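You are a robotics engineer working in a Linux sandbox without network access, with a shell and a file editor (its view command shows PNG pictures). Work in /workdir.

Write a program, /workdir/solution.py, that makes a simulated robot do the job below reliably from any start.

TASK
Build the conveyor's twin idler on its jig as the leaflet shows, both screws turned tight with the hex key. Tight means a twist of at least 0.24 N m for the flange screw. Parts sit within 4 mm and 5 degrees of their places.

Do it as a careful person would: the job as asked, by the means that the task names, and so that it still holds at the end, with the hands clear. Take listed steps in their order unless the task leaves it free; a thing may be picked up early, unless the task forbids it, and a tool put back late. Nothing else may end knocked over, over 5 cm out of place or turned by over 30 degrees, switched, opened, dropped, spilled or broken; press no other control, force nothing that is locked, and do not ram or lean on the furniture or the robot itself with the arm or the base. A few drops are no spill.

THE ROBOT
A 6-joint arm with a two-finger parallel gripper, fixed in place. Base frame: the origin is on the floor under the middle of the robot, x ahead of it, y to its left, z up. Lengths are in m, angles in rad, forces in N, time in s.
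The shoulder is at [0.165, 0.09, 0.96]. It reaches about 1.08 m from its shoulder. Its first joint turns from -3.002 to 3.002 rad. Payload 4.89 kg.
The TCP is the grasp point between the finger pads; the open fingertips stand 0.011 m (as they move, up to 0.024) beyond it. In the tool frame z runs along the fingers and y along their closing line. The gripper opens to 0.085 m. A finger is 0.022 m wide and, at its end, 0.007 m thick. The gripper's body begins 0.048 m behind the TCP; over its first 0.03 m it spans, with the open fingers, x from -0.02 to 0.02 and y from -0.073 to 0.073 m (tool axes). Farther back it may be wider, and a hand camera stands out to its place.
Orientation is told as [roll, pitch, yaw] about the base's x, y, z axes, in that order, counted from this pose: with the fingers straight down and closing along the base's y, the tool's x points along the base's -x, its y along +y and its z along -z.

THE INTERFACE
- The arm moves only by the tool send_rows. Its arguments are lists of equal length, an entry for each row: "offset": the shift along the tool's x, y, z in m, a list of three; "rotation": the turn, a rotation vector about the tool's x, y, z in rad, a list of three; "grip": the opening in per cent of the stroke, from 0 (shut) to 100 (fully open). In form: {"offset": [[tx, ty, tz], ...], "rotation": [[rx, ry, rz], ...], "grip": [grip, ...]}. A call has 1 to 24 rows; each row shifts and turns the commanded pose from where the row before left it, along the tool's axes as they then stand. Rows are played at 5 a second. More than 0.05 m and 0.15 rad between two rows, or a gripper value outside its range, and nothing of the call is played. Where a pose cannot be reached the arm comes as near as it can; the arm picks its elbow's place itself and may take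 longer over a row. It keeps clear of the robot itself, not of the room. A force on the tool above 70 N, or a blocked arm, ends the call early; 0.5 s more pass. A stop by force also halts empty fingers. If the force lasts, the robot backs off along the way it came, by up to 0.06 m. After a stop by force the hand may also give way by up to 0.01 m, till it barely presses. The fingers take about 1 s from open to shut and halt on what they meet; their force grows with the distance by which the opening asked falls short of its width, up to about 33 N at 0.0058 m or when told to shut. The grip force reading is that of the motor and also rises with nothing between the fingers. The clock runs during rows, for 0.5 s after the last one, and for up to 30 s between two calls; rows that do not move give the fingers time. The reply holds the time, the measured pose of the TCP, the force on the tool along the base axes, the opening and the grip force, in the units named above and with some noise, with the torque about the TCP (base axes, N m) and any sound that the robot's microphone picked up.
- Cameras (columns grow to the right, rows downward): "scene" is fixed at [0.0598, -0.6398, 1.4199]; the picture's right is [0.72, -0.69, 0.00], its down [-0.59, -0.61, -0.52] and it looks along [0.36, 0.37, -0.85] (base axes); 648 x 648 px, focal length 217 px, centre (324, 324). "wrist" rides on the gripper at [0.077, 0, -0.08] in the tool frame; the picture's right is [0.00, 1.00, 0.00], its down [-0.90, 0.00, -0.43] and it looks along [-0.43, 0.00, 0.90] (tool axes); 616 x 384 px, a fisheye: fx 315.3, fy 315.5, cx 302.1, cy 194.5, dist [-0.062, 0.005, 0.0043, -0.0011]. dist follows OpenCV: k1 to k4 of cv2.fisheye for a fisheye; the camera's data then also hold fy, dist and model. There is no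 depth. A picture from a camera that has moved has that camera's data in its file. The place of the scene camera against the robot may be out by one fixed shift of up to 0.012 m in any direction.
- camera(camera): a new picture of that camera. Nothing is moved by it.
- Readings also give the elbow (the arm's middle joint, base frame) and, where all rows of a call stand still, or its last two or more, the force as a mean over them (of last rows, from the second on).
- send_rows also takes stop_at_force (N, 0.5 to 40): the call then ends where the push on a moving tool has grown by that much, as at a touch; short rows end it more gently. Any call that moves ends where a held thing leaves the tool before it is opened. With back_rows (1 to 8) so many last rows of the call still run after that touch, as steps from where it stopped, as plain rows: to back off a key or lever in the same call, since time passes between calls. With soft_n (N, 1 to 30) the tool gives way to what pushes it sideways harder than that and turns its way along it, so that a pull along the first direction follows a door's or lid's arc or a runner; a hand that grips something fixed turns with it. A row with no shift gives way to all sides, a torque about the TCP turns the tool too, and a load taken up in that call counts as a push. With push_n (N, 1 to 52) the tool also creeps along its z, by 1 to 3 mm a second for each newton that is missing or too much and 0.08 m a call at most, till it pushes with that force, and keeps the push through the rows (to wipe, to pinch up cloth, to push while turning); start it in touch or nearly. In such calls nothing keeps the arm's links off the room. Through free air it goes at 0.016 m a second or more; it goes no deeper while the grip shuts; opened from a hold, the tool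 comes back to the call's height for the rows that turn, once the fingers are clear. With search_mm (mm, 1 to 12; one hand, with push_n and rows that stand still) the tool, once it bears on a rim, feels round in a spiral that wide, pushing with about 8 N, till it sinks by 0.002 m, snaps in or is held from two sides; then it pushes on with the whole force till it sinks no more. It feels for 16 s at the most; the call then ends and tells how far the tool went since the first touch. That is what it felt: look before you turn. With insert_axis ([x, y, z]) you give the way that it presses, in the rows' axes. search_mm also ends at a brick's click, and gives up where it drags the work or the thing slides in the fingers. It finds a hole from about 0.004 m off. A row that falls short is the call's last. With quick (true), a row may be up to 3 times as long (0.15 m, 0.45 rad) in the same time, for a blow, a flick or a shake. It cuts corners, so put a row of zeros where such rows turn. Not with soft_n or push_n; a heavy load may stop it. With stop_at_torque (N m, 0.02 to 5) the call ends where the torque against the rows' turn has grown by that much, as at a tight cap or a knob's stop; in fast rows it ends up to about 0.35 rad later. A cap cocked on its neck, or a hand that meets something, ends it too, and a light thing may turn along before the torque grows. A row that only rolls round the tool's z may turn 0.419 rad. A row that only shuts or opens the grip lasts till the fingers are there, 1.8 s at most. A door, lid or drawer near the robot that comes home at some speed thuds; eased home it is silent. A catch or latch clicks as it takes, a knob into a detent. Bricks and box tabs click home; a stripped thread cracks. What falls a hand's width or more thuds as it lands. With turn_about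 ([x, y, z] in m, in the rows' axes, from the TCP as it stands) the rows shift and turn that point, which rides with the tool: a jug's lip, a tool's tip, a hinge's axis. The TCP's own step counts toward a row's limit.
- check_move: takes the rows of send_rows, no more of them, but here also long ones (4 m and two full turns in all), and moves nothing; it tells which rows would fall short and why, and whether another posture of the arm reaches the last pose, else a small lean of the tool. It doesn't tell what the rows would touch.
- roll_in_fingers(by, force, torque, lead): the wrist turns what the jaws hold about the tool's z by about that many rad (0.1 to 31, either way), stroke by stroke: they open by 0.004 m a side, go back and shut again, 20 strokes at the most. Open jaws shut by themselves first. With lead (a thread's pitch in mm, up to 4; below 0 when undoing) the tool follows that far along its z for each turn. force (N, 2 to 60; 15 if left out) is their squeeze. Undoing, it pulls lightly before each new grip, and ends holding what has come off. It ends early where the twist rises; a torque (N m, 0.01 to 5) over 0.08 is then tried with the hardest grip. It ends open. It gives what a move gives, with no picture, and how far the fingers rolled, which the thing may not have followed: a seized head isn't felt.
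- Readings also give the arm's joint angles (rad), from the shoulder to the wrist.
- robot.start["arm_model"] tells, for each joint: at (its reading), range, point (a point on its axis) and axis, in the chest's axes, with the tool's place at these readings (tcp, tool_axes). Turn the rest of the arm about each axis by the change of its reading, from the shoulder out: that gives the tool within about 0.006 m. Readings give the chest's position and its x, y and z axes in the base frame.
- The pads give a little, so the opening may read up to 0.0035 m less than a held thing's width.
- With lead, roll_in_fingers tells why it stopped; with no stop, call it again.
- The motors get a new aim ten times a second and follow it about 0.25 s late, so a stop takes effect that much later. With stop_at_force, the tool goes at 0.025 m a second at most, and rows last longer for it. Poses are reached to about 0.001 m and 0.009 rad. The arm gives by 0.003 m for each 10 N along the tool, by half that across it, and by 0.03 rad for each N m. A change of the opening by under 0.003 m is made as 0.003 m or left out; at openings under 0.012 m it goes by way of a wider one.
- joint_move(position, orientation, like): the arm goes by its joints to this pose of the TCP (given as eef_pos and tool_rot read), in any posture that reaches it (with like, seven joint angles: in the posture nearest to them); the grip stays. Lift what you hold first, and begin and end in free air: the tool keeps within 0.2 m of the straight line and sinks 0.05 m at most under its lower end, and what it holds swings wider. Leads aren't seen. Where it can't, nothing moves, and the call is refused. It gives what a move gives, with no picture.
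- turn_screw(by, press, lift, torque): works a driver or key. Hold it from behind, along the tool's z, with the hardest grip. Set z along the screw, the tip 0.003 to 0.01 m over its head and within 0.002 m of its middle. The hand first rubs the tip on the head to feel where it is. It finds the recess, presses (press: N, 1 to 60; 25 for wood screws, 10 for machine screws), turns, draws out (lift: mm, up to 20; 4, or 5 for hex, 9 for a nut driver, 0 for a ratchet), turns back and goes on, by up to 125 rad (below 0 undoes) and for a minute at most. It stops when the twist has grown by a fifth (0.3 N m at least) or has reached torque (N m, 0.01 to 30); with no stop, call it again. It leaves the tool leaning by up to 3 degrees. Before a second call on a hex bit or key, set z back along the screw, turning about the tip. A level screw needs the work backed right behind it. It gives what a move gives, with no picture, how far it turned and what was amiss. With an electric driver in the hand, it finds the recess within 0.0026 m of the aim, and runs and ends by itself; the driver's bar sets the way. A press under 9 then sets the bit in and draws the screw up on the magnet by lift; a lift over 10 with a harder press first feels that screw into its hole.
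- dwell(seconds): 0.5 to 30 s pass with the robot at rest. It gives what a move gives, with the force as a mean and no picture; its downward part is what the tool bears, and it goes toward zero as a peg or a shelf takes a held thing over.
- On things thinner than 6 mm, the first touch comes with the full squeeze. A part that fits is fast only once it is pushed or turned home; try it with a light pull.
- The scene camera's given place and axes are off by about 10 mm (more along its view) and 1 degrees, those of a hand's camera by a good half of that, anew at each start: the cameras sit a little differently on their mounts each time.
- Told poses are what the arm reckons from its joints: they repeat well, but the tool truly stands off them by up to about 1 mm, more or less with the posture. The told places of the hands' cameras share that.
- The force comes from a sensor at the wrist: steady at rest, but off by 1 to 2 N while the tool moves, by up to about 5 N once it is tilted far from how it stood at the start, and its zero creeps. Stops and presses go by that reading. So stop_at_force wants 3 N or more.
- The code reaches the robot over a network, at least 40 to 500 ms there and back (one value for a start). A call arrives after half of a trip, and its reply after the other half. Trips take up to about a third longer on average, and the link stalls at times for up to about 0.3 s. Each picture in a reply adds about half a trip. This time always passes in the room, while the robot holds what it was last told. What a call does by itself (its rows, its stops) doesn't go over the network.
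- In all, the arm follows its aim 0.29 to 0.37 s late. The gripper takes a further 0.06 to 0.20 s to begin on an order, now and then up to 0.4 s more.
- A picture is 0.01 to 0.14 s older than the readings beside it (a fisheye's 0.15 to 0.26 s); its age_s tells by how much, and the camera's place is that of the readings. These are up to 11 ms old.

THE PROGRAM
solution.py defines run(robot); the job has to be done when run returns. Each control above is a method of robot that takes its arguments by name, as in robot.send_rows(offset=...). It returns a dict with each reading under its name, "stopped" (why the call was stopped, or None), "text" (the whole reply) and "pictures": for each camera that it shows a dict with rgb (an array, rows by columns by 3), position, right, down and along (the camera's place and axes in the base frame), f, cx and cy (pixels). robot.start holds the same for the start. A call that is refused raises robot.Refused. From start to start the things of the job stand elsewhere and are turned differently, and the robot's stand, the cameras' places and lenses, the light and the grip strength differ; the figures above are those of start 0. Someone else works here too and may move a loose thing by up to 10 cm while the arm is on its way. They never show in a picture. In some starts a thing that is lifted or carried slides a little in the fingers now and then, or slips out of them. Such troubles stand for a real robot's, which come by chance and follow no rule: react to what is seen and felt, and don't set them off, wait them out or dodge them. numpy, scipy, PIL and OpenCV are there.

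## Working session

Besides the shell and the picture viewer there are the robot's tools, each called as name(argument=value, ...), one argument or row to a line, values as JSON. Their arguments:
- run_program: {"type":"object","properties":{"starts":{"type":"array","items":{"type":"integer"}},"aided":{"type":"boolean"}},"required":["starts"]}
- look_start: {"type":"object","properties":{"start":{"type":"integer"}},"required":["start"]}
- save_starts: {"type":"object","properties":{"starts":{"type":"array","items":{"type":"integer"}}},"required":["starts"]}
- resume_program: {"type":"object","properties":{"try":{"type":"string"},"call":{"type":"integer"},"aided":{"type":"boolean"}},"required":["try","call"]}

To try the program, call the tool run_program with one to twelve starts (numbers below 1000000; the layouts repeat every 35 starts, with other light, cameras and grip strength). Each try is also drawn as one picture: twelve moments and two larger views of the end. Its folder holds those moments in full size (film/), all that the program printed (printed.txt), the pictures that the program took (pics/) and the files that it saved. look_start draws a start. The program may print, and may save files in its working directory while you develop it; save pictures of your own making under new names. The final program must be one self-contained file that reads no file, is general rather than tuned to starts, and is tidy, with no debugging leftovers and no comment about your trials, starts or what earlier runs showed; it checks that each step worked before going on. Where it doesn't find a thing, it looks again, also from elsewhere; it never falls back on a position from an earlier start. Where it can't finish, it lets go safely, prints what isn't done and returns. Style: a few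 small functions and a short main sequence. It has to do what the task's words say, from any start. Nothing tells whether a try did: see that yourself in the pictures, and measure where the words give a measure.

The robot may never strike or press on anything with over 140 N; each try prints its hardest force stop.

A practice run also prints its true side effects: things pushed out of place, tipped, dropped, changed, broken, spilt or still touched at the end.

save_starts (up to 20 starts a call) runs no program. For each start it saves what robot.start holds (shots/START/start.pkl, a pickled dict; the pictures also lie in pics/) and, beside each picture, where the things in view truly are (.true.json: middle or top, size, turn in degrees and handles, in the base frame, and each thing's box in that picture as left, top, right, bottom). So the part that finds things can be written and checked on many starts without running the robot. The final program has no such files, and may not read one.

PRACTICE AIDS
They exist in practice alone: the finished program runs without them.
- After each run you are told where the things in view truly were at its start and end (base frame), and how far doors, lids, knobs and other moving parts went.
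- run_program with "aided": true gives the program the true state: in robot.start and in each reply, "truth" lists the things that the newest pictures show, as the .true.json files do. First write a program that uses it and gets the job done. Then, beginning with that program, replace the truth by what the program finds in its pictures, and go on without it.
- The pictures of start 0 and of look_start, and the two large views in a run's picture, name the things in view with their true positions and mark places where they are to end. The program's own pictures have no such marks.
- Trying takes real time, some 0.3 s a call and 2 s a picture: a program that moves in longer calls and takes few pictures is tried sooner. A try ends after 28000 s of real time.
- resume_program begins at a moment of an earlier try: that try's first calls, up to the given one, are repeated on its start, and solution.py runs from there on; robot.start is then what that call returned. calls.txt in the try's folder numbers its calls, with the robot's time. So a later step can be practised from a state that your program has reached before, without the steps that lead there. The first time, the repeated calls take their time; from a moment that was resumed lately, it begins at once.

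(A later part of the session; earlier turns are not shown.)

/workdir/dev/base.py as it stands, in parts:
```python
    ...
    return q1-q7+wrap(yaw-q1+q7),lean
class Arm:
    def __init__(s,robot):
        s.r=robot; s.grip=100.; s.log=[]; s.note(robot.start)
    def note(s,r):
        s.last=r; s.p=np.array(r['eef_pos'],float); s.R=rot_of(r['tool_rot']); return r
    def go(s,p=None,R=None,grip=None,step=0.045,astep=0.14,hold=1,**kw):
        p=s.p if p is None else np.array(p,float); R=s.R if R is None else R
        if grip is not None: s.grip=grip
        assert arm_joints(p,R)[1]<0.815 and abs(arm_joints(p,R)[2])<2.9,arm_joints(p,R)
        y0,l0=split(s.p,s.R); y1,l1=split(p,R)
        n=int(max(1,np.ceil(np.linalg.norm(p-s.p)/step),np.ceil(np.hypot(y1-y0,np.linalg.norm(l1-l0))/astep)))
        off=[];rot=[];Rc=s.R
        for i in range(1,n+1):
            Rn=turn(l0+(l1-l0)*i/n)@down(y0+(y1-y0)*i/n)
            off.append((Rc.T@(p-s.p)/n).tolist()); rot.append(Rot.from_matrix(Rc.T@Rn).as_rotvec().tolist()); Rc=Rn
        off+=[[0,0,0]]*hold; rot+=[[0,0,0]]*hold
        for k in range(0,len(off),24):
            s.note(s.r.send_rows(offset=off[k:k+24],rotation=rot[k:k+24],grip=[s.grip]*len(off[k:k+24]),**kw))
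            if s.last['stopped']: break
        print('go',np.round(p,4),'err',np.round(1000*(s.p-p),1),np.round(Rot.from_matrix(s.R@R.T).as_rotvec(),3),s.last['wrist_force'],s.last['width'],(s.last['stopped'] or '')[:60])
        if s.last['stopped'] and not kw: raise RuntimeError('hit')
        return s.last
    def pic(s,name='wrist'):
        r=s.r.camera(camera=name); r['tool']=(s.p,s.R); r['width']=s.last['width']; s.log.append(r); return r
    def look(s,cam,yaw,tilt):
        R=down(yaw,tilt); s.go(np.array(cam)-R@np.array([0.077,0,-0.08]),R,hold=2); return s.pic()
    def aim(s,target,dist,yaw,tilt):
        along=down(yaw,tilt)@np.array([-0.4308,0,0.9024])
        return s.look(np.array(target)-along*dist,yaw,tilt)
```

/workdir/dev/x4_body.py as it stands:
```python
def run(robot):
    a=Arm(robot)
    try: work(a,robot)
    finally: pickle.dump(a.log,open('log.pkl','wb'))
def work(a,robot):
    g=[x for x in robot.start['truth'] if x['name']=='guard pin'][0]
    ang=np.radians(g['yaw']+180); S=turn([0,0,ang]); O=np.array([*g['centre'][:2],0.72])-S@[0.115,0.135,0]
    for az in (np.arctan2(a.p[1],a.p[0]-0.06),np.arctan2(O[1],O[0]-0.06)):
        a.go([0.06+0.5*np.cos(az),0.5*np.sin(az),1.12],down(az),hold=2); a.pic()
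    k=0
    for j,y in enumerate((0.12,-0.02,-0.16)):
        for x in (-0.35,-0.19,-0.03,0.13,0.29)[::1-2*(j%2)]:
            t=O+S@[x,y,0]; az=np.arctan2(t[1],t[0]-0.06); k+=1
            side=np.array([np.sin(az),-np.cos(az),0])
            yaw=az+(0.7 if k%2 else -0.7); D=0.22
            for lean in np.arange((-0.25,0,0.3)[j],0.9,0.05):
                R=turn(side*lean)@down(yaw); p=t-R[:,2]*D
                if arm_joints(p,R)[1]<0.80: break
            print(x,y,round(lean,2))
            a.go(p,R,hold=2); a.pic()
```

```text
go [ 0.6385 -0.33    0.9302] err [-0.1  0.4  0.1] [-0.001 -0.005 -0.001] [-0.2, 0.0, 0.2] 0.0852 
-0.03 -0.16 0.3
go [ 0.7464 -0.2286  0.9302] err [0.1 0.3 0.1] [0.    0.003 0.002] [-1.2, -0.3, 0.0] 0.0852 
0.13 -0.16 0.3
go [ 0.857  -0.1258  0.9302] err [0.1 0.  0. ] [0.003 0.004 0.005] [-0.7, -0.4, -0.2] 0.0852 
0.29 -0.16 0.3
go [ 0.9693 -0.0213  0.9302] err [0.6 0.  0.1] [-0.001 -0.006 -0.006] [-1.0, -0.7, -0.2] 0.0852

start 9: the program ran to its end; ended at 56 s after 34 calls; force stops 0; side effects: none; picture: runs/012_start9/film.png
truly, at the start (base frame, m): bearing block middle [0.627, -0.374, 0.741], turned 32.0 degrees; belt pulley middle [0.802, -0.29, 0.726], turned 27.0 degrees; belt pulley middle [0.864, 0.055, 0.73], turned 26.0 degrees; short spacer middle [0.816, -0.184, 0.73], turned -84.0 degrees; short spacer middle [0.833, -0.337, 0.724], turned 13.0 degrees; belt pulley middle [0.666, -0.127, 0.726], turned -160.0 degrees; belt pulley middle [1.063, -0.125, 0.726], turned 133.0 degrees; long spacer middle [0.665, -0.265, 0.733], turned 92.0 degrees; long spacer middle [0.704, -0.44, 0.73], turned -97.0 degrees; belt pulley middle [0.982, 0.005, 0.726], turned -146.0 degrees; belt pulley middle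 [0.442, -0.319, 0.726], turned 58.0 degrees; bearing block middle [0.737, -0.35, 0.732], turned 135.0 degrees; guard pin middle [0.737, -0.045, 0.774], turned -135.0 degrees; flange screw middle [0.568, -0.236, 0.754], turned -135.0 degrees; flange screw middle [0.539, -0.264, 0.754], turned -135.0 degrees; t-handle hex key middle [0.504, -0.299, 0.776], turned -45.0 degrees
truly, at the end (base frame, m): bearing block middle [0.627, -0.374, 0.741], turned 32.0 degrees; belt pulley middle [0.802, -0.29, 0.726], turned 27.0 degrees; belt pulley middle [0.864, 0.055, 0.73], turned 26.0 degrees; short spacer middle [0.816, -0.184, 0.73], turned -84.0 degrees; belt pulley middle [0.666, -0.127, 0.726], turned -160.0 degrees; belt pulley middle [1.063, -0.125, 0.726], turned 133.0 degrees; long spacer middle [0.665, -0.265, 0.733], turned 92.0 degrees; long spacer middle [0.704, -0.44, 0.73], turned -97.0 degrees; belt pulley middle [0.982, 0.005, 0.726], turned -146.0 degrees; belt pulley middle [0.442, -0.319, 0.726], turned 58.0 degrees; bearing block middle [0.737, -0.35, 0.732], turned 135.0 degrees; guard pin middle [0.737, -0.045, 0.774], turned -135.0 degrees; leaflet middle [0.97, -0.421, 0.853], turned -139.0 degrees
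go [ 0.5247 -0.1846  1.12  ] err [-0.2  0.8  0.3] [ 0.     0.    -0.001] [0.0, -0.5, -0.2] 0.0852 
go [ 0.5361 -0.1528  1.12  ] err [ 0.4 -1.2  0.1] [0.    0.    0.002] [-0.3, -0.2, 0.2] 0.0852 
-0.35 0.12 -0.25
go [ 0.4559 -0.4242  0.9332] err [-0.1  0.5 -0.5] [ 0.001  0.002 -0.003] [0.7, -0.2, -0.2] 0.0852 
-0.19 0.12 -0.25
go [ 0.5791 -0.2984  0.9332] err [-0.2 -0.1 -0.2] [-0.004 -0.005  0.003] [0.3, -0.7, -0.3] 0.0852 
-0.03 0.12 -0.25
go [ 0.6976 -0.1723  0.9332] err [-0.2 -0.3  0. ] [ 0.004  0.004 -0.001] [0.0, -0.4, -0.7] 0.0852 
0.13 0.12 -0.25
go [ 0.8125 -0.0485  0.9332] err [ 0.4  0.5 -0.1] [0.    0.002 0.002] [-0.2, 0.1, -0.7] 0.0852 
0.29 0.12 -0.1
go [0.8932 0.07   0.9389] err [ 0.1 -0.7  0.1] [-0.     0.001 -0.001] [-0.3, -0.9, 0.0] 0.0852 
0.29 -0.02 0.1
go [ 0.9484 -0.0301  0.9389] err [0.1 0.1 0.4] [ 0.002 -0.003 -0.001] [-0.2, 0.2, 0.5] 0.0852 
0.13 -0.02 0.0
go [ 0.8572 -0.144   0.94  ] err [-0.2 -0.2  0.4] [-0.003 -0.002 -0.001] [-0.1, -0.5, 0.0] 0.0852 
-0.03 -0.02 0.0
go [ 0.7441 -0.2571  0.94  ] err [0.2 0.4 0.2] [0.002 0.001 0.004] [0.0, -0.1, 0.1] 0.0852 
-0.19 -0.02 0.0
go [ 0.6309 -0.3703  0.94  ] err [ 0.3 -0.3  0.5] [-0.003 -0.001 -0.001] [0.2, 0.1, 0.1] 0.0852 
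-0.35 -0.02 0.0
go [ 0.5178 -0.4834  0.94  ] err [-0.5  0.1  0.3] [ 0.002 -0.002  0.003] [-0.1, -0.3, 0.0] 0.0852 
-0.35 -0.16 0.3
go [ 0.5719 -0.5354  0.9302] err [ 0.3  0.  -0.1] [-0.002  0.004 -0.002] [-0.4, 0.0, 0.7] 0.0852 
-0.19 -0.16 0.3
go [ 0.6767 -0.432   0.9302] err [ 0.3  0.3 -0.3] [ 0.001 -0.     0.004] [-1.0, 0.0, 0.8] 0.0852 
-0.03 -0.16 0.3
go [ 0.7839 -0.3292  0.9302] err [-0.5 -0.5  0.3] [ 0.001  0.    -0.002] [-0.2, -0.1, 0.8] 0.0852 
0.13 -0.16 0.3
go [ 0.8935 -0.226   0.9302] err [ 0.6 -0.2 -0.3] [-0.002  0.002 -0.001] [-0.7, -0.2, 0.6] 0.0852 
0.29 -0.16 0.3
go [ 1.0049 -0.1216  0.9302] err [0.3 0.1 0.2] [-0.001 -0.002 -0.   ] [-0.3, -0.3, 1.4] 0.0852

start 10: the program ran to its end; ended at 55 s after 34 calls; force stops 0; side effects: none; picture: runs/012_start10/film.png
truly, at the start (base frame, m): bearing block middle [0.368, -0.518, 0.731], turned 47.0 degrees; belt pulley middle [0.648, -0.583, 0.732], turned 166.0 degrees; belt pulley middle [0.308, -0.681, 0.726], turned 168.0 degrees; short spacer middle [0.284, -0.581, 0.728], turned -171.0 degrees; short spacer middle [0.581, -0.622, 0.73], turned -152.0 degrees; belt pulley middle [0.67, -0.433, 0.726], turned -114.0 degrees; belt pulley middle [0.552, -0.451, 0.726], turned -88.0 degrees; long spacer middle [0.468, -0.405, 0.73], turned -119.0 degrees; long spacer middle [0.527, -0.704, 0.73], turned -10.0 degrees; belt pulley middle [0.412, -0.698, 0.726], turned 25.0 degrees; belt pulley middle [0.098, -0.519, 0.732], turned -153.0 degrees; bearing block middle [0.089, -0.693, 0.73], turned -80.0 degrees; guard pin middle [0.49, -0.453, 0.774], turned -180.0 degrees; flange screw middle [0.235, -0.468, 0.754], turned -180.0 degrees; flange screw middle [0.195, -0.468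, 0.754], turned -180.0 degrees; t-handle hex key middle [0.145, -0.468, 0.776], turned -90.0 degrees
truly, at the end (base frame, m): bearing block middle [0.368, -0.518, 0.731], turned 47.0 degrees; belt pulley middle [0.648, -0.583, 0.732], turned 166.0 degrees; belt pulley middle [0.308, -0.681, 0.726], turned 168.0 degrees; short spacer middle [0.284, -0.581, 0.728], turned -171.0 degrees; short spacer middle [0.581, -0.622, 0.73], turned -152.0 degrees; belt pulley middle [0.67, -0.433, 0.726], turned -114.0 degrees; belt pulley middle [0.552, -0.451, 0.726], turned -88.0 degrees; long spacer middle [0.527, -0.704, 0.73], turned -10.0 degrees; belt pulley middle [0.412, -0.698, 0.726], turned 25.0 degrees; belt pulley middle [0.098, -0.519, 0.732], turned -153.0 degrees; bearing block middle [0.089, -0.693, 0.73], turned -80.0 degrees; flange screw middle [0.235, -0.468, 0.754], turned -180.0 degrees; flange screw middle [0.195, -0.468, 0.754], turned -180.0 degrees; leaflet middle [0.429, -0.863, 0.853], turned 174.0 degrees
go [ 0.4289 -0.3376  1.12  ] err [ 0.4  0.2 -0.4] [ 0.001 -0.002 -0.003] [0.9, -0.7, -0.6] 0.0851 
go [ 0.2961 -0.4407  1.12  ] err [-0.6 -0.7  0.1] [-0.     0.004  0.004] [0.3, 0.2, 0.5] 0.0851 
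-0.35 0.12 -0.25
go [ 0.0209 -0.5223  0.9332] err [ 0.6  1.  -0.5] [-0.004 -0.004 -0.002] [0.3, 0.2, 0.7] 0.0851 
-0.19 0.12 -0.25
go [ 0.199  -0.5206  0.9332] err [ 0.6  0.3 -0.2] [0.    0.001 0.003] [0.8, -0.3, 1.4] 0.0851 
-0.03 0.12 -0.25
go [ 0.3733 -0.5145  0.9332] err [-0.5 -1.  -0.4] [ 0.009  0.002 -0.002] [-0.4, -0.3, 0.3] 0.0851 
0.13 0.12 -0.25
go [ 0.5425 -0.5074  0.9332] err [-0.  -0.4  0.5] [-0.007 -0.003 -0.003] [0.3, 0.1, 0.6] 0.0851 
0.29 0.12 -0.2
go [ 0.6996 -0.4947  0.9356] err [-0.2  0.9 -0.6] [ 0.004 -0.    -0.001] [0.1, 1.1, 0.6] 0.0851 
0.29 -0.02 0.0
go [ 0.665 -0.608  0.94 ] err [ 0.7 -0.9  0.5] [-0.     0.004  0.006] [0.3, 0.0, 0.4] 0.0851 
0.13 -0.02 0.0
go [ 0.505 -0.608  0.94 ] err [ 0.1  1.  -0.6] [ 0.    -0.007 -0.009] [0.6, -0.6, 0.4] 0.0851 
-0.03 -0.02 0.0
go [ 0.345 -0.608  0.94 ] err [ 0.2 -1.3  1.2] [-0.001  0.004  0.002] [0.2, -0.5, 0.5] 0.0851 
-0.19 -0.02 0.0
go [ 0.185 -0.608  0.94 ] err [-0.2  0.3 -0.1] [-0.001 -0.002  0.001] [-0.1, -1.6, -0.4] 0.0851 
-0.35 -0.02 0.0
go [ 0.025 -0.608  0.94 ] err [ 0.3 -0.6 -0.2] [0.001 0.001 0.001] [0.0, 0.8, 0.2] 0.0851 
-0.35 -0.16 0.3
go [ 0.028  -0.6831  0.9302] err [ 0.4 -0.2  0.4] [-0.004  0.002  0.002] [0.4, 0.1, 0.5] 0.0851 
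-0.19 -0.16 0.3
go [ 0.1743 -0.6839  0.9302] err [ 0.2  0.4 -0.2] [ 0.004 -0.001 -0.004] [-0.5, -0.4, 0.7] 0.0851 
-0.03 -0.16 0.3
go [ 0.3219 -0.6872  0.9302] err [-0.5 -0.4  0.1] [-0.002  0.    -0.002] [-0.3, -0.5, 0.2] 0.0851 
0.13 -0.16 0.3
go [ 0.4718 -0.6921  0.9302] err [-0.1  0.4  0. ] [-0.003 -0.004  0.004] [0.3, 0.2, -0.2] 0.0851 
0.29 -0.16 0.3
go [ 0.6241 -0.6975  0.9302] err [-0.2  0.1 -0.4] [0.005 0.002 0.   ] [-0.1, -0.5, 0.5] 0.0851

start 11: the program ran to its end; ended at 63 s after 34 calls; force stops 0; side effects: none; picture: runs/012_start11/film.png
truly, at the start (base frame, m): bearing block middle [0.459, -0.301, 0.731], turned 170.0 degrees; belt pulley middle [1.06, -0.047, 0.726], turned 135.0 degrees; belt pulley middle [0.949, -0.084, 0.726], turned -85.0 degrees; short spacer middle [0.72, -0.029, 0.724], turned 85.0 degrees; short spacer middle [0.74, -0.214, 0.724], turned 128.0 degrees; belt pulley middle [0.979, 0.044, 0.729], turned -79.0 degrees; belt pulley middle [0.75, -0.137, 0.732], turned 148.0 degrees; long spacer middle [1.029, -0.003, 0.73], turned 82.0 degrees; long spacer middle [0.804, 0.184, 0.73], turned 98.0 degrees; belt pulley middle [0.897, -0.008, 0.732], turned 59.0 degrees; belt pulley middle [0.503, -0.072, 0.726], turned -101.0 degrees; bearing block middle [0.642, -0.078, 0.731], turned -4.0 degrees; guard pin middle [0.702, 0.062, 0.774], turned -135.0 degrees; flange screw middle [0.532, -0.129, 0.754], turned -135.0 degrees; flange screw middle [0.504, -0.158, 0.754], turned -135.0 degrees; t-handle hex key middle [0.469, -0.193, 0.776], turned -45.0 degrees
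truly, at the end (base frame, m): bearing block middle [0.459, -0.301, 0.731], turned 170.0 degrees; belt pulley middle [1.06, -0.047, 0.726], turned 135.0 degrees; belt pulley middle [0.949, -0.084, 0.726], turned -85.0 degrees; short spacer middle [0.72, -0.029, 0.724], turned 85.0 degrees; belt pulley middle [0.979, 0.044, 0.729], turned -79.0 degrees; belt pulley middle [0.75, -0.137, 0.732], turned 148.0 degrees; long spacer middle [1.029, -0.003, 0.73], turned 82.0 degrees; long spacer middle [0.804, 0.184, 0.73], turned 98.0 degrees; belt pulley middle [0.897, -0.008, 0.732], turned 59.0 degrees; belt pulley middle [0.503, -0.072, 0.726], turned -101.0 degrees; bearing block middle [0.642, -0.078, 0.731], turned -4.0 degrees; guard pin middle [0.702, 0.062, 0.774], turned -135.0 degrees; leaflet middle [0.957, -0.323, 0.853], turned -145.0 degrees
go [ 0.5539 -0.0781  1.12  ] err [-0.4 -0.4  0. ] [-0.002 -0.002  0.002] [0.1, -0.2, -0.4] 0.0851 
go [ 0.5525 -0.0862  1.12  ] err [-0.   0.9 -0.2] [0.003 0.005 0.   ] [0.5, -0.2, 0.1] 0.0851 
-0.35 0.12 -0.25
go [ 0.4251 -0.3128  0.9332] err [ 0.5 -0.6 -0.2] [-0.001 -0.005 -0.002] [0.5, -0.5, 0.8] 0.0851 
-0.19 0.12 -0.25
go [ 0.5479 -0.1834  0.9332] err [0.2 0.5 0. ] [0.002 0.002 0.   ] [-0.2, -1.0, 0.4] 0.0851 
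-0.03 0.12 -0.25
go [ 0.6643 -0.0562  0.9332] err [-0.6 -0.1 -0.5] [-0.002 -0.004  0.001] [-0.4, -0.7, -0.2] 0.0851 
0.13 0.12 -0.25
go [0.7774 0.0671 0.9332] err [ 0.2 -0.1 -0.9] [ 0.003  0.005 -0.002] [-0.4, -0.6, -0.1] 0.0851 
0.29 0.12 -0.15
go [0.8684 0.1824 0.9375] err [-0.7  1.  -0.2] [-0.001 -0.003  0.004] [-0.4, -0.7, -0.1] 0.0851 
0.29 -0.02 0.0
go [0.9353 0.0761 0.94  ] err [ 0.9 -0.8  0. ] [-0.002  0.001 -0.003] [0.0, -0.2, -0.1] 0.0851 
0.13 -0.02 0.0
go [ 0.8222 -0.037   0.94  ] err [0.2 0.2 0.8] [-0.005  0.001  0.002] [0.6, -0.2, 0.0] 0.0851 
-0.03 -0.02 0.0
go [ 0.7091 -0.1501  0.94  ] err [-0.7 -0.2 -0.6] [ 0.003 -0.     0.002] [0.3, -0.4, -0.1] 0.0851 
-0.19 -0.02 0.0
go [ 0.5959 -0.2633  0.94  ] err [ 0.1  0.4 -0.5] [-0.     0.002 -0.002] [0.5, -0.3, 0.0] 0.0851 
-0.35 -0.02 0.0
go [ 0.4828 -0.3764  0.94  ] err [0.2 0.5 0.1] [ 0.004 -0.005 -0.001] [0.9, -0.1, 0.2] 0.0851 
-0.35 -0.16 0.3
go [ 0.5337 -0.4316  0.9302] err [-0.  -0.7  0.3] [-0.004 -0.001 -0.001] [0.0, -0.2, -0.1] 0.0851 
-0.19 -0.16 0.3
go [ 0.6385 -0.33    0.9302] err [-0.3  0.5 -0.9] [ 0.002  0.003 -0.003] [0.6, -0.3, 0.3] 0.0851 
-0.03 -0.16 0.3
go [ 0.7464 -0.2286  0.9302] err [-0.3 -0.2  0.1] [-0.    -0.005  0.001] [0.5, -0.6, -0.1] 0.0851 
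0.13 -0.16 0.3
go [ 0.857  -0.1258  0.9302] err [-0.4  0.5 -0.2] [-0.003  0.008  0.003] [0.2, -0.5, 0.1] 0.0851 
0.29 -0.16 0.3
go [ 0.9693 -0.0213  0.9302] err [ 0.2 -0.1  0.4] [ 0.001 -0.005 -0.002] [0.6, 0.1, 0.3] 0.0851
```

```bash
cd /workdir; sed -i "s/^        print('go'/        if s.verbose: print('go'/; s/^class Arm:/class Arm:\n    verbose=False/" dev/base.py; sed -i '/print(x,y,round/d' dev/x4_body.py; cat dev/base.py dev/x4_body.py > solution.py
```

```text
(no output)
```

run_program(
  starts=[12,13,14,15,16,17,18,19,20,21,22,23],
  aided=true,
)

```text
start 12: the program ran to its end; ended at 60 s after 34 calls; force stops 0; side effects: none; picture: runs/013_start12/film.png
truly, at the start (base frame, m): bearing block middle [0.388, -0.568, 0.727], turned -175.0 degrees; belt pulley middle [0.68, -0.544, 0.726], turned 44.0 degrees; belt pulley middle [0.639, -0.645, 0.732], turned 36.0 degrees; short spacer middle [0.453, -0.508, 0.724], turned -95.0 degrees; short spacer middle [0.463, -0.739, 0.728], turned -31.0 degrees; belt pulley middle [0.739, -0.654, 0.726], turned -81.0 degrees; belt pulley middle [0.534, -0.833, 0.726], turned 67.0 degrees; long spacer middle [0.712, -0.707, 0.734], turned -170.0 degrees; long spacer middle [0.627, -0.796, 0.734], turned 35.0 degrees; belt pulley middle [0.313, -0.65, 0.732], turned 123.0 degrees; belt pulley middle [0.422, -0.645, 0.732], turned -134.0 degrees; bearing block middle [0.492, -0.614, 0.731], turned 90.0 degrees; guard pin middle [0.54, -0.553, 0.774], turned -180.0 degrees; flange screw middle [0.285, -0.568, 0.754], turned -180.0 degrees; flange screw middle [0.245, -0.568, 0.754], turned -180.0 degrees; teal plug middle [-0.12, -0.749, 0.727], turned 89.0 degrees
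truly, at the end (base frame, m): bearing block middle [0.388, -0.568, 0.727], turned -175.0 degrees; belt pulley middle [0.68, -0.544, 0.726], turned 44.0 degrees; belt pulley middle [0.639, -0.645, 0.732], turned 36.0 degrees; short spacer middle [0.453, -0.508, 0.724], turned -95.0 degrees; short spacer middle [0.463, -0.739, 0.728], turned -31.0 degrees; belt pulley middle [0.739, -0.654, 0.726], turned -81.0 degrees; belt pulley middle [0.534, -0.833, 0.726], turned 67.0 degrees; long spacer middle [0.712, -0.707, 0.734], turned -170.0 degrees; long spacer middle [0.627, -0.796, 0.734], turned 35.0 degrees; belt pulley middle [0.313, -0.65, 0.732], turned 123.0 degrees; belt pulley middle [0.422, -0.645, 0.732], turned -134.0 degrees; bearing block middle [0.492, -0.614, 0.731], turned 90.0 degrees; guard pin middle [0.54, -0.553, 0.774], turned -180.0 degrees; flange screw middle [0.285, -0.568, 0.754], turned -180.0 degrees; flange screw middle [0.245, -0.568, 0.754], turned -180.0 degrees; leaflet middle [0.425, -0.978, 0.853], turned 179.0 degrees

start 13: the program ran to its end; ended at 53 s after 34 calls; force stops 0; side effects: none; picture: runs/013_start13/film.png
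truly, at the start (base frame, m): bearing block middle [0.302, -0.564, 0.739], turned -152.0 degrees; belt pulley middle [0.551, -0.426, 0.726], turned 74.0 degrees; belt pulley middle [0.434, -0.564, 0.732], turned 74.0 degrees; short spacer middle [0.476, -0.481, 0.724], turned -67.0 degrees; short spacer middle [0.582, -0.727, 0.724], turned 146.0 degrees; belt pulley middle [0.782, -0.739, 0.726], turned 71.0 degrees; belt pulley middle [0.42, -0.491, 0.729], turned -107.0 degrees; long spacer middle [0.8, -0.44, 0.73], turned -37.0 degrees; long spacer middle [0.524, -0.53, 0.73], turned 131.0 degrees; belt pulley middle [0.521, -0.687, 0.726], turned -89.0 degrees; belt pulley middle [0.411, -0.746, 0.726], turned 58.0 degrees; bearing block middle [0.227, -0.702, 0.73], turned -126.0 degrees; guard pin middle [0.64, -0.453, 0.774], turned -180.0 degrees; flange screw middle [0.385, -0.468, 0.754], turned -180.0 degrees; flange screw middle [0.345, -0.468, 0.754], turned -180.0 degrees; t-handle hex key middle [0.295, -0.468, 0.776], turned -90.0 degrees
truly, at the end (base frame, m): bearing block middle [0.302, -0.564, 0.739], turned -152.0 degrees; belt pulley middle [0.551, -0.426, 0.726], turned 74.0 degrees; belt pulley middle [0.434, -0.564, 0.732], turned 74.0 degrees; short spacer middle [0.476, -0.481, 0.724], turned -67.0 degrees; short spacer middle [0.582, -0.727, 0.724], turned 146.0 degrees; belt pulley middle [0.782, -0.739, 0.726], turned 71.0 degrees; belt pulley middle [0.42, -0.491, 0.729], turned -107.0 degrees; long spacer middle [0.8, -0.44, 0.73], turned -37.0 degrees; long spacer middle [0.524, -0.53, 0.73], turned 131.0 degrees; belt pulley middle [0.521, -0.687, 0.726], turned -89.0 degrees; belt pulley middle [0.411, -0.746, 0.726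], turned 58.0 degrees; bearing block middle [0.227, -0.702, 0.73], turned -126.0 degrees; guard pin middle [0.64, -0.453, 0.774], turned -180.0 degrees; flange screw middle [0.385, -0.468, 0.754], turned -180.0 degrees; flange screw middle [0.345, -0.468, 0.754], turned -180.0 degrees; leaflet middle [0.514, -0.901, 0.853], turned -175.0 degrees

start 14: the program ran to its end; ended at 57 s after 34 calls; force stops 0; side effects: none; picture: runs/013_start14/film.png
truly, at the start (base frame, m): bearing block middle [0.474, -0.568, 0.727], turned -177.0 degrees; belt pulley middle [0.499, -0.497, 0.726], turned 124.0 degrees; belt pulley middle [0.442, -0.748, 0.726], turned -138.0 degrees; short spacer middle [0.355, -0.759, 0.724], turned -125.0 degrees; short spacer middle [0.597, -0.456, 0.724], turned 9.0 degrees; belt pulley middle [0.688, -0.482, 0.726], turned 74.0 degrees; belt pulley middle [0.813, -0.519, 0.726], turned 118.0 degrees; long spacer middle [0.437, -0.679, 0.736], turned -43.0 degrees; long spacer middle [0.672, -0.786, 0.73], turned 0.0 degrees; belt pulley middle [0.52, -0.791, 0.726], turned -84.0 degrees; belt pulley middle [0.251, -0.756, 0.726], turned -105.0 degrees; bearing block middle [0.575, -0.676, 0.736], turned 125.0 degrees; guard pin middle [0.59, -0.503, 0.774], turned -180.0 degrees; flange screw middle [0.335, -0.518, 0.754], turned -180.0 degrees; flange screw middle [0.295, -0.518, 0.754], turned -180.0 degrees; t-handle hex key middle [0.245, -0.518, 0.776], turned -90.0 degrees
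truly, at the end (base frame, m): bearing block middle [0.474, -0.568, 0.727], turned -177.0 degrees; belt pulley middle [0.499, -0.497, 0.726], turned 124.0 degrees; belt pulley middle [0.442, -0.748, 0.726], turned -138.0 degrees; short spacer middle [0.355, -0.759, 0.724], turned -125.0 degrees; short spacer middle [0.597, -0.456, 0.724], turned 9.0 degrees; belt pulley middle [0.688, -0.482, 0.726], turned 74.0 degrees; belt pulley middle [0.813, -0.519, 0.726], turned 118.0 degrees; long spacer middle [0.437, -0.679, 0.736], turned -43.0 degrees; long spacer middle [0.672, -0.786, 0.73], turned 0.0 degrees; belt pulley middle [0.52, -0.791, 0.726], turned -84.0 degrees; belt pulley middle [0.251, -0.756, 0.726], turned -105.0 degrees; bearing block middle [0.575, -0.676, 0.736], turned 125.0 degrees; guard pin middle [0.59, -0.503, 0.774], turned -180.0 degrees; flange screw middle [0.335, -0.518, 0.754], turned -180.0 degrees; flange screw middle [0.295, -0.518, 0.754], turned -180.0 degrees; leaflet middle [0.46, -0.947, 0.853], turned 179.0 degrees

start 15: the program ran to its end; ended at 60 s after 34 calls; force stops 0; side effects: none; picture: runs/013_start15/film.png
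truly, at the start (base frame, m): bearing block middle [0.15, -0.616, 0.727], turned -84.0 degrees; belt pulley middle [0.571, -0.574, 0.731], turned 47.0 degrees; belt pulley middle [0.804, -0.73, 0.726], turned 79.0 degrees; short spacer middle [0.674, -0.483, 0.729], turned -119.0 degrees; short spacer middle [0.495, -0.536, 0.728], turned 69.0 degrees; belt pulley middle [0.485, -0.692, 0.726], turned 24.0 degrees; belt pulley middle [0.722, -0.613, 0.732], turned -115.0 degrees; long spacer middle [0.807, -0.595, 0.73], turned 34.0 degrees; long spacer middle [0.63, -0.418, 0.73], turned -14.0 degrees; belt pulley middle [0.746, -0.753, 0.726], turned 73.0 degrees; belt pulley middle [0.35, -0.716, 0.726], turned -128.0 degrees; bearing block middle [0.394, -0.59, 0.733], turned 102.0 degrees; guard pin middle [0.59, -0.453, 0.774], turned -180.0 degrees; flange screw middle [0.335, -0.468, 0.754], turned -180.0 degrees; flange screw middle [0.295, -0.468, 0.754], turned -180.0 degrees; t-handle hex key middle [0.245, -0.468, 0.776], turned -90.0 degrees
truly, at the end (base frame, m): belt pulley middle [0.571, -0.574, 0.731], turned 47.0 degrees; belt pulley middle [0.804, -0.73, 0.726], turned 79.0 degrees; short spacer middle [0.674, -0.483, 0.729], turned -119.0 degrees; belt pulley middle [0.485, -0.692, 0.726], turned 24.0 degrees; belt pulley middle [0.722, -0.613, 0.732], turned -115.0 degrees; long spacer middle [0.807, -0.595, 0.73], turned 34.0 degrees; long spacer middle [0.63, -0.418, 0.73], turned -14.0 degrees; belt pulley middle [0.746, -0.753, 0.726], turned 73.0 degrees; belt pulley middle [0.35, -0.716, 0.726], turned -128.0 degrees; bearing block middle [0.394, -0.59, 0.733], turned 102.0 degrees; guard pin middle [0.59, -0.453, 0.774], turned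 -180.0 degrees; leaflet middle [0.455, -0.885, 0.853], turned 179.0 degrees

start 16: the program ran to its end; ended at 55 s after 34 calls; force stops 0; side effects: none; picture: runs/013_start16/film.png
truly, at the start (base frame, m): bearing block middle [0.553, -0.105, 0.727], turned -55.0 degrees; belt pulley middle [0.733, 0.12, 0.726], turned -48.0 degrees; belt pulley middle [0.755, -0.125, 0.732], turned 164.0 degrees; short spacer middle [0.695, -0.27, 0.724], turned 139.0 degrees; short spacer middle [0.609, -0.005, 0.724], turned -72.0 degrees; belt pulley middle [0.783, -0.211, 0.726], turned 178.0 degrees; belt pulley middle [0.482, -0.132, 0.729], turned -43.0 degrees; long spacer middle [0.646, 0.074, 0.73], turned -10.0 degrees; long spacer middle [0.822, 0.045, 0.736], turned 172.0 degrees; belt pulley middle [1.024, -0.095, 0.726], turned -49.0 degrees; belt pulley middle [0.67, -0.082, 0.73], turned 82.0 degrees; bearing block middle [0.61, -0.339, 0.736], turned -41.0 degrees; guard pin middle [0.667, 0.026, 0.774], turned -135.0 degrees; flange screw middle [0.497, -0.165, 0.754], turned -135.0 degrees; t-handle hex key middle [0.433, -0.228, 0.776], turned -45.0 degrees; black plug middle [0.3, -0.53, 0.728], turned -44.0 degrees
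truly, at the end (base frame, m): bearing block middle [0.553, -0.105, 0.727], turned -55.0 degrees; belt pulley middle [0.733, 0.12, 0.726], turned -48.0 degrees; belt pulley middle [0.755, -0.125, 0.732], turned 164.0 degrees; short spacer middle [0.609, -0.005, 0.724], turned -72.0 degrees; belt pulley middle [0.783, -0.211, 0.726], turned 178.0 degrees; belt pulley middle [0.482, -0.132, 0.729], turned -43.0 degrees; long spacer middle [0.646, 0.074, 0.73], turned -10.0 degrees; long spacer middle [0.822, 0.045, 0.736], turned 172.0 degrees; belt pulley middle [1.024, -0.095, 0.726], turned -49.0 degrees; belt pulley middle [0.67, -0.082, 0.73], turned 82.0 degrees; bearing block middle [0.61, -0.339, 0.736], turned -41.0 degrees; guard pin middle [0.667, 0.026, 0.774], turned -135.0 degrees; leaflet middle [0.877, -0.341, 0.853], turned -139.0 degrees

start 17: the program ran to its end; ended at 64 s after 34 calls; force stops 0; side effects: none; picture: runs/013_start17/film.png
truly, at the start (base frame, m): bearing block middle [0.134, -0.672, 0.73], turned -10.0 degrees; belt pulley middle [0.507, -0.494, 0.726], turned -76.0 degrees; belt pulley middle [0.502, -0.584, 0.73], turned -160.0 degrees; short spacer middle [0.786, -0.639, 0.724], turned -135.0 degrees; short spacer middle [0.569, -0.597, 0.728], turned 77.0 degrees; belt pulley middle [0.531, -0.689, 0.731], turned -118.0 degrees; belt pulley middle [0.726, -0.783, 0.726], turned 52.0 degrees; long spacer middle [0.507, -0.796, 0.73], turned 161.0 degrees; long spacer middle [0.419, -0.682, 0.736], turned -50.0 degrees; belt pulley middle [0.4, -0.453, 0.726], turned -124.0 degrees; belt pulley middle [0.19, -0.593, 0.732], turned -123.0 degrees; bearing block middle [0.296, -0.618, 0.741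], turned 98.0 degrees; guard pin middle [0.59, -0.503, 0.774], turned -180.0 degrees; flange screw middle [0.335, -0.518, 0.754], turned -180.0 degrees; flange screw middle [0.295, -0.518, 0.754], turned -180.0 degrees; t-handle hex key middle [0.245, -0.518, 0.776], turned -90.0 degrees
truly, at the end (base frame, m): bearing block middle [0.134, -0.672, 0.73], turned -10.0 degrees; belt pulley middle [0.507, -0.494, 0.726], turned -76.0 degrees; belt pulley middle [0.502, -0.584, 0.73], turned -160.0 degrees; short spacer middle [0.786, -0.639, 0.724], turned -135.0 degrees; short spacer middle [0.569, -0.597, 0.728], turned 77.0 degrees; belt pulley middle [0.531, -0.689, 0.731], turned -118.0 degrees; belt pulley middle [0.726, -0.783, 0.726], turned 52.0 degrees; long spacer middle [0.507, -0.796, 0.73], turned 161.0 degrees; long spacer middle [0.419, -0.682, 0.736], turned -50.0 degrees; belt pulley middle [0.4, -0.453, 0.726], turned -124.0 degrees; belt pulley middle [0.19, -0.593, 0.732], turned -123.0 degrees; bearing block middle [0.296, -0.618, 0.741], turned 98.0 degrees; guard pin middle [0.59, -0.503, 0.774], turned -180.0 degrees; flange screw middle [0.335, -0.518, 0.754], turned -180.0 degrees; flange screw middle [0.295, -0.518, 0.754], turned -180.0 degrees; leaflet middle [0.437, -0.937, 0.853], turned 177.0 degrees

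start 18: the program ran to its end; ended at 52 s after 34 calls; force stops 0; side effects: none; picture: runs/013_start18/film.png
truly, at the start (base frame, m): bearing block middle [0.329, -0.414, 0.727], turned -89.0 degrees; belt pulley middle [0.582, -0.393, 0.726], turned -121.0 degrees; belt pulley middle [0.65, -0.7, 0.726], turned -106.0 degrees; short spacer middle [0.344, -0.615, 0.724], turned -57.0 degrees; short spacer middle [0.382, -0.497, 0.73], turned 87.0 degrees; belt pulley middle [0.238, -0.66, 0.726], turned -121.0 degrees; belt pulley middle [0.497, -0.512, 0.732], turned -133.0 degrees; long spacer middle [0.532, -0.674, 0.73], turned 95.0 degrees; long spacer middle [0.417, -0.698, 0.73], turned 23.0 degrees; belt pulley middle [0.642, -0.495, 0.726], turned -34.0 degrees; belt pulley middle [0.245, -0.517, 0.731], turned 94.0 degrees; bearing block middle [-0.028, -0.629, 0.727], turned 15.0 degrees; guard pin middle [0.44, -0.403, 0.774], turned -180.0 degrees; flange screw middle [0.185, -0.418, 0.754], turned -180.0 degrees; flange screw middle [0.145, -0.418, 0.754], turned -180.0 degrees; t-handle hex key middle [0.095, -0.418, 0.776], turned -90.0 degrees
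truly, at the end (base frame, m): bearing block middle [0.329, -0.414, 0.727], turned -89.0 degrees; belt pulley middle [0.582, -0.393, 0.726], turned -121.0 degrees; belt pulley middle [0.65, -0.7, 0.726], turned -106.0 degrees; short spacer middle [0.344, -0.615, 0.724], turned -57.0 degrees; short spacer middle [0.382, -0.497, 0.73], turned 87.0 degrees; belt pulley middle [0.238, -0.66, 0.726], turned -121.0 degrees; belt pulley middle [0.497, -0.512, 0.732], turned -133.0 degrees; long spacer middle [0.532, -0.674, 0.73], turned 95.0 degrees; long spacer middle [0.417, -0.698, 0.73], turned 23.0 degrees; belt pulley middle [0.642, -0.495, 0.726], turned -34.0 degrees; belt pulley middle [0.245, -0.517, 0.731], turned 94.0 degrees; bearing block middle [-0.028, -0.629, 0.727], turned 15.0 degrees; guard pin middle [0.44, -0.403, 0.774], turned -180.0 degrees; flange screw middle [0.185, -0.418, 0.754], turned -180.0 degrees; flange screw middle [0.145, -0.418, 0.754], turned -180.0 degrees; leaflet middle [0.395, -0.841, 0.853], turned -177.0 degrees

start 19: the program ran to its end; ended at 60 s after 34 calls; force stops 0; side effects: none; picture: runs/013_start19/film.png
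truly, at the start (base frame, m): bearing block middle [0.306, -0.494, 0.733], turned -152.0 degrees; belt pulley middle [0.706, -0.517, 0.726], turned -105.0 degrees; belt pulley middle [0.447, -0.51, 0.732], turned 93.0 degrees; short spacer middle [0.485, -0.63, 0.73], turned -85.0 degrees; short spacer middle [0.593, -0.675, 0.724], turned 155.0 degrees; belt pulley middle [0.596, -0.563, 0.732], turned -92.0 degrees; belt pulley middle [0.706, -0.67, 0.726], turned 83.0 degrees; long spacer middle [0.4, -0.363, 0.73], turned -25.0 degrees; long spacer middle [0.526, -0.676, 0.73], turned -66.0 degrees; belt pulley middle [0.555, -0.394, 0.726], turned 111.0 degrees; belt pulley middle [0.169, -0.615, 0.73], turned 147.0 degrees; bearing block middle [0.294, -0.617, 0.73], turned 49.0 degrees; guard pin middle [0.49, -0.403, 0.774], turned -180.0 degrees; flange screw middle [0.235, -0.418, 0.754], turned -180.0 degrees; flange screw middle [0.195, -0.418, 0.754], turned -180.0 degrees; t-handle hex key middle [0.145, -0.418, 0.776], turned -90.0 degrees
truly, at the end (base frame, m): bearing block middle [0.306, -0.494, 0.733], turned -152.0 degrees; belt pulley middle [0.706, -0.517, 0.726], turned -105.0 degrees; belt pulley middle [0.447, -0.51, 0.732], turned 93.0 degrees; short spacer middle [0.485, -0.63, 0.73], turned -85.0 degrees; short spacer middle [0.593, -0.675, 0.724], turned 155.0 degrees; belt pulley middle [0.596, -0.563, 0.732], turned -92.0 degrees; belt pulley middle [0.706, -0.67, 0.726], turned 83.0 degrees; long spacer middle [0.526, -0.676, 0.73], turned -66.0 degrees; belt pulley middle [0.555, -0.394, 0.726], turned 111.0 degrees; belt pulley middle [0.169, -0.615, 0.73], turned 147.0 degrees; bearing block middle [0.294, -0.617, 0.73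], turned 49.0 degrees; flange screw middle [0.235, -0.418, 0.754], turned -180.0 degrees; flange screw middle [0.195, -0.418, 0.754], turned -180.0 degrees; leaflet middle [0.452, -0.838, 0.853], turned -171.0 degrees

start 20: the program ran to its end; ended at 55 s after 34 calls; force stops 0; side effects: none; picture: runs/013_start20/film.png
truly, at the start (base frame, m): bearing block middle [0.535, -0.469, 0.73], turned 165.0 degrees; belt pulley middle [0.652, -0.674, 0.726], turned -101.0 degrees; belt pulley middle [0.512, -0.666, 0.726], turned -73.0 degrees; short spacer middle [0.529, -0.608, 0.724], turned 164.0 degrees; short spacer middle [0.764, -0.553, 0.728], turned -10.0 degrees; belt pulley middle [0.346, -0.54, 0.732], turned -53.0 degrees; belt pulley middle [0.682, -0.401, 0.726], turned 161.0 degrees; long spacer middle [0.792, -0.438, 0.73], turned 49.0 degrees; long spacer middle [0.455, -0.639, 0.73], turned -64.0 degrees; belt pulley middle [0.626, -0.552, 0.732], turned -14.0 degrees; belt pulley middle [0.426, -0.404, 0.726], turned 12.0 degrees; bearing block middle [0.132, -0.515, 0.73], turned 146.0 degrees; guard pin middle [0.59, -0.403, 0.774], turned -180.0 degrees; flange screw middle [0.335, -0.418, 0.754], turned -180.0 degrees; flange screw middle [0.295, -0.418, 0.754], turned -180.0 degrees; t-handle hex key middle [0.245, -0.418, 0.776], turned -90.0 degrees
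truly, at the end (base frame, m): bearing block middle [0.535, -0.469, 0.73], turned 165.0 degrees; belt pulley middle [0.652, -0.674, 0.726], turned -101.0 degrees; belt pulley middle [0.512, -0.666, 0.726], turned -73.0 degrees; short spacer middle [0.529, -0.608, 0.724], turned 164.0 degrees; short spacer middle [0.764, -0.553, 0.728], turned -10.0 degrees; belt pulley middle [0.346, -0.54, 0.732], turned -53.0 degrees; belt pulley middle [0.682, -0.401, 0.726], turned 161.0 degrees; long spacer middle [0.792, -0.438, 0.73], turned 49.0 degrees; long spacer middle [0.455, -0.639, 0.73], turned -64.0 degrees; belt pulley middle [0.626, -0.552, 0.732], turned -14.0 degrees; belt pulley middle [0.426, -0.404, 0.726], turned 12.0 degrees; bearing block middle [0.132, -0.515, 0.73], turned 146.0 degrees; guard pin middle [0.59, -0.403, 0.774], turned -180.0 degrees; flange screw middle [0.335, -0.418, 0.754], turned -180.0 degrees; flange screw middle [0.295, -0.418, 0.754], turned -180.0 degrees; leaflet middle [0.414, -0.841, 0.853], turned 171.0 degrees

start 21: the program ran to its end; ended at 61 s after 34 calls; force stops 0; side effects: none; picture: runs/013_start21/film.png
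truly, at the start (base frame, m): bearing block middle [0.187, -0.655, 0.741], turned -180.0 degrees; belt pulley middle [0.68, -0.583, 0.726], turned -108.0 degrees; belt pulley middle [0.533, -0.752, 0.732], turned 85.0 degrees; short spacer middle [0.354, -0.793, 0.724], turned 143.0 degrees; short spacer middle [0.416, -0.543, 0.724], turned -155.0 degrees; belt pulley middle [0.336, -0.582, 0.726], turned 66.0 degrees; belt pulley middle [0.644, -0.83, 0.726], turned -151.0 degrees; long spacer middle [0.5, -0.84, 0.73], turned 20.0 degrees; long spacer middle [0.41, -0.834, 0.73], turned -61.0 degrees; belt pulley middle [0.4, -0.646, 0.732], turned -151.0 degrees; belt pulley middle [0.074, -0.659, 0.732], turned -69.0 degrees; bearing block middle [0.247, -0.752, 0.735], turned -51.0 degrees; guard pin middle [0.49, -0.553, 0.774], turned -180.0 degrees; flange screw middle [0.235, -0.568, 0.754], turned -180.0 degrees; flange screw middle [0.195, -0.568, 0.754], turned -180.0 degrees; t-handle hex key middle [0.145, -0.568, 0.776], turned -90.0 degrees
truly, at the end (base frame, m): bearing block middle [0.187, -0.655, 0.741], turned -180.0 degrees; belt pulley middle [0.68, -0.583, 0.726], turned -108.0 degrees; belt pulley middle [0.533, -0.752, 0.732], turned 85.0 degrees; short spacer middle [0.354, -0.793, 0.724], turned 143.0 degrees; belt pulley middle [0.336, -0.582, 0.726], turned 66.0 degrees; belt pulley middle [0.644, -0.83, 0.726], turned -151.0 degrees; long spacer middle [0.5, -0.84, 0.73], turned 20.0 degrees; long spacer middle [0.41, -0.834, 0.73], turned -61.0 degrees; belt pulley middle [0.4, -0.646, 0.732], turned -151.0 degrees; belt pulley middle [0.074, -0.659, 0.732], turned -69.0 degrees; bearing block middle [0.247, -0.752, 0.735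], turned -51.0 degrees; flange screw middle [0.235, -0.568, 0.754], turned -180.0 degrees; flange screw middle [0.195, -0.568, 0.754], turned -180.0 degrees; leaflet middle [0.47, -0.98, 0.853], turned -178.0 degrees

start 22: the program ran to its end; ended at 58 s after 34 calls; force stops 0; side effects: none; picture: runs/013_start22/film.png
truly, at the start (base frame, m): bearing block middle [0.323, -0.653, 0.739], turned -52.0 degrees; belt pulley middle [0.755, -0.479, 0.726], turned -145.0 degrees; belt pulley middle [0.801, -0.632, 0.726], turned -60.0 degrees; short spacer middle [0.583, -0.791, 0.724], turned -2.0 degrees; short spacer middle [0.625, -0.742, 0.729], turned -12.0 degrees; belt pulley middle [0.648, -0.679, 0.732], turned -117.0 degrees; belt pulley middle [0.526, -0.688, 0.731], turned 62.0 degrees; long spacer middle [0.763, -0.694, 0.733], turned -16.0 degrees; long spacer middle [0.388, -0.767, 0.73], turned -2.0 degrees; belt pulley middle [0.497, -0.532, 0.726], turned -61.0 degrees; belt pulley middle [0.202, -0.744, 0.726], turned 151.0 degrees; bearing block middle [0.403, -0.508, 0.727], turned 88.0 degrees; guard pin middle [0.59, -0.503, 0.774], turned -180.0 degrees; flange screw middle [0.335, -0.518, 0.754], turned -180.0 degrees; flange screw middle [0.295, -0.518, 0.754], turned -180.0 degrees; t-handle hex key middle [0.245, -0.518, 0.776], turned -90.0 degrees
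truly, at the end (base frame, m): bearing block middle [0.323, -0.653, 0.739], turned -52.0 degrees; belt pulley middle [0.755, -0.479, 0.726], turned -145.0 degrees; belt pulley middle [0.801, -0.632, 0.726], turned -60.0 degrees; short spacer middle [0.583, -0.791, 0.724], turned -2.0 degrees; short spacer middle [0.625, -0.742, 0.729], turned -12.0 degrees; belt pulley middle [0.648, -0.679, 0.732], turned -117.0 degrees; belt pulley middle [0.526, -0.688, 0.731], turned 62.0 degrees; long spacer middle [0.763, -0.694, 0.733], turned -16.0 degrees; long spacer middle [0.388, -0.767, 0.73], turned -2.0 degrees; belt pulley middle [0.497, -0.532, 0.726], turned -61.0 degrees; belt pulley middle [0.202, -0.744, 0.726], turned 151.0 degrees; bearing block middle [0.403, -0.508, 0.727], turned 88.0 degrees; guard pin middle [0.59, -0.503, 0.774], turned -180.0 degrees; flange screw middle [0.335, -0.518, 0.754], turned -180.0 degrees; flange screw middle [0.295, -0.518, 0.754], turned -180.0 degrees; leaflet middle [0.464, -0.937, 0.853], turned 174.0 degrees

start 23: the program ran to its end; ended at 58 s after 34 calls; force stops 0; side effects: none; picture: runs/013_start23/film.png
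truly, at the start (base frame, m): bearing block middle [0.103, -0.653, 0.74], turned 155.0 degrees; belt pulley middle [0.622, -0.478, 0.726], turned -154.0 degrees; belt pulley middle [0.237, -0.614, 0.732], turned 28.0 degrees; short spacer middle [0.243, -0.755, 0.724], turned -18.0 degrees; short spacer middle [0.644, -0.675, 0.724], turned -142.0 degrees; belt pulley middle [0.516, -0.481, 0.726], turned -170.0 degrees; belt pulley middle [0.63, -0.58, 0.726], turned -138.0 degrees; long spacer middle [0.47, -0.794, 0.73], turned 36.0 degrees; long spacer middle [0.327, -0.498, 0.73], turned 159.0 degrees; belt pulley middle [0.379, -0.765, 0.726], turned 96.0 degrees; belt pulley middle [0.262, -0.527, 0.726], turned 21.0 degrees; bearing block middle [0.449, -0.606, 0.736], turned 144.0 degrees; guard pin middle [0.44, -0.503, 0.774], turned -180.0 degrees; flange screw middle [0.185, -0.518, 0.754], turned -180.0 degrees; flange screw middle [0.145, -0.518, 0.754], turned -180.0 degrees; t-handle hex key middle [0.095, -0.518, 0.776], turned -90.0 degrees
truly, at the end (base frame, m): bearing block middle [0.103, -0.653, 0.74], turned 155.0 degrees; belt pulley middle [0.622, -0.478, 0.726], turned -154.0 degrees; belt pulley middle [0.237, -0.614, 0.732], turned 28.0 degrees; short spacer middle [0.644, -0.675, 0.724], turned -142.0 degrees; belt pulley middle [0.516, -0.481, 0.726], turned -170.0 degrees; belt pulley middle [0.63, -0.58, 0.726], turned -138.0 degrees; long spacer middle [0.47, -0.794, 0.73], turned 36.0 degrees; belt pulley middle [0.379, -0.765, 0.726], turned 96.0 degrees; bearing block middle [0.449, -0.606, 0.736], turned 144.0 degrees; guard pin middle [0.44, -0.503, 0.774], turned -180.0 degrees; flange screw middle [0.185, -0.518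, 0.754], turned -180.0 degrees; flange screw middle [0.145, -0.518, 0.754], turned -180.0 degrees; leaflet middle [0.361, -0.94, 0.853], turned 179.0 degrees
```

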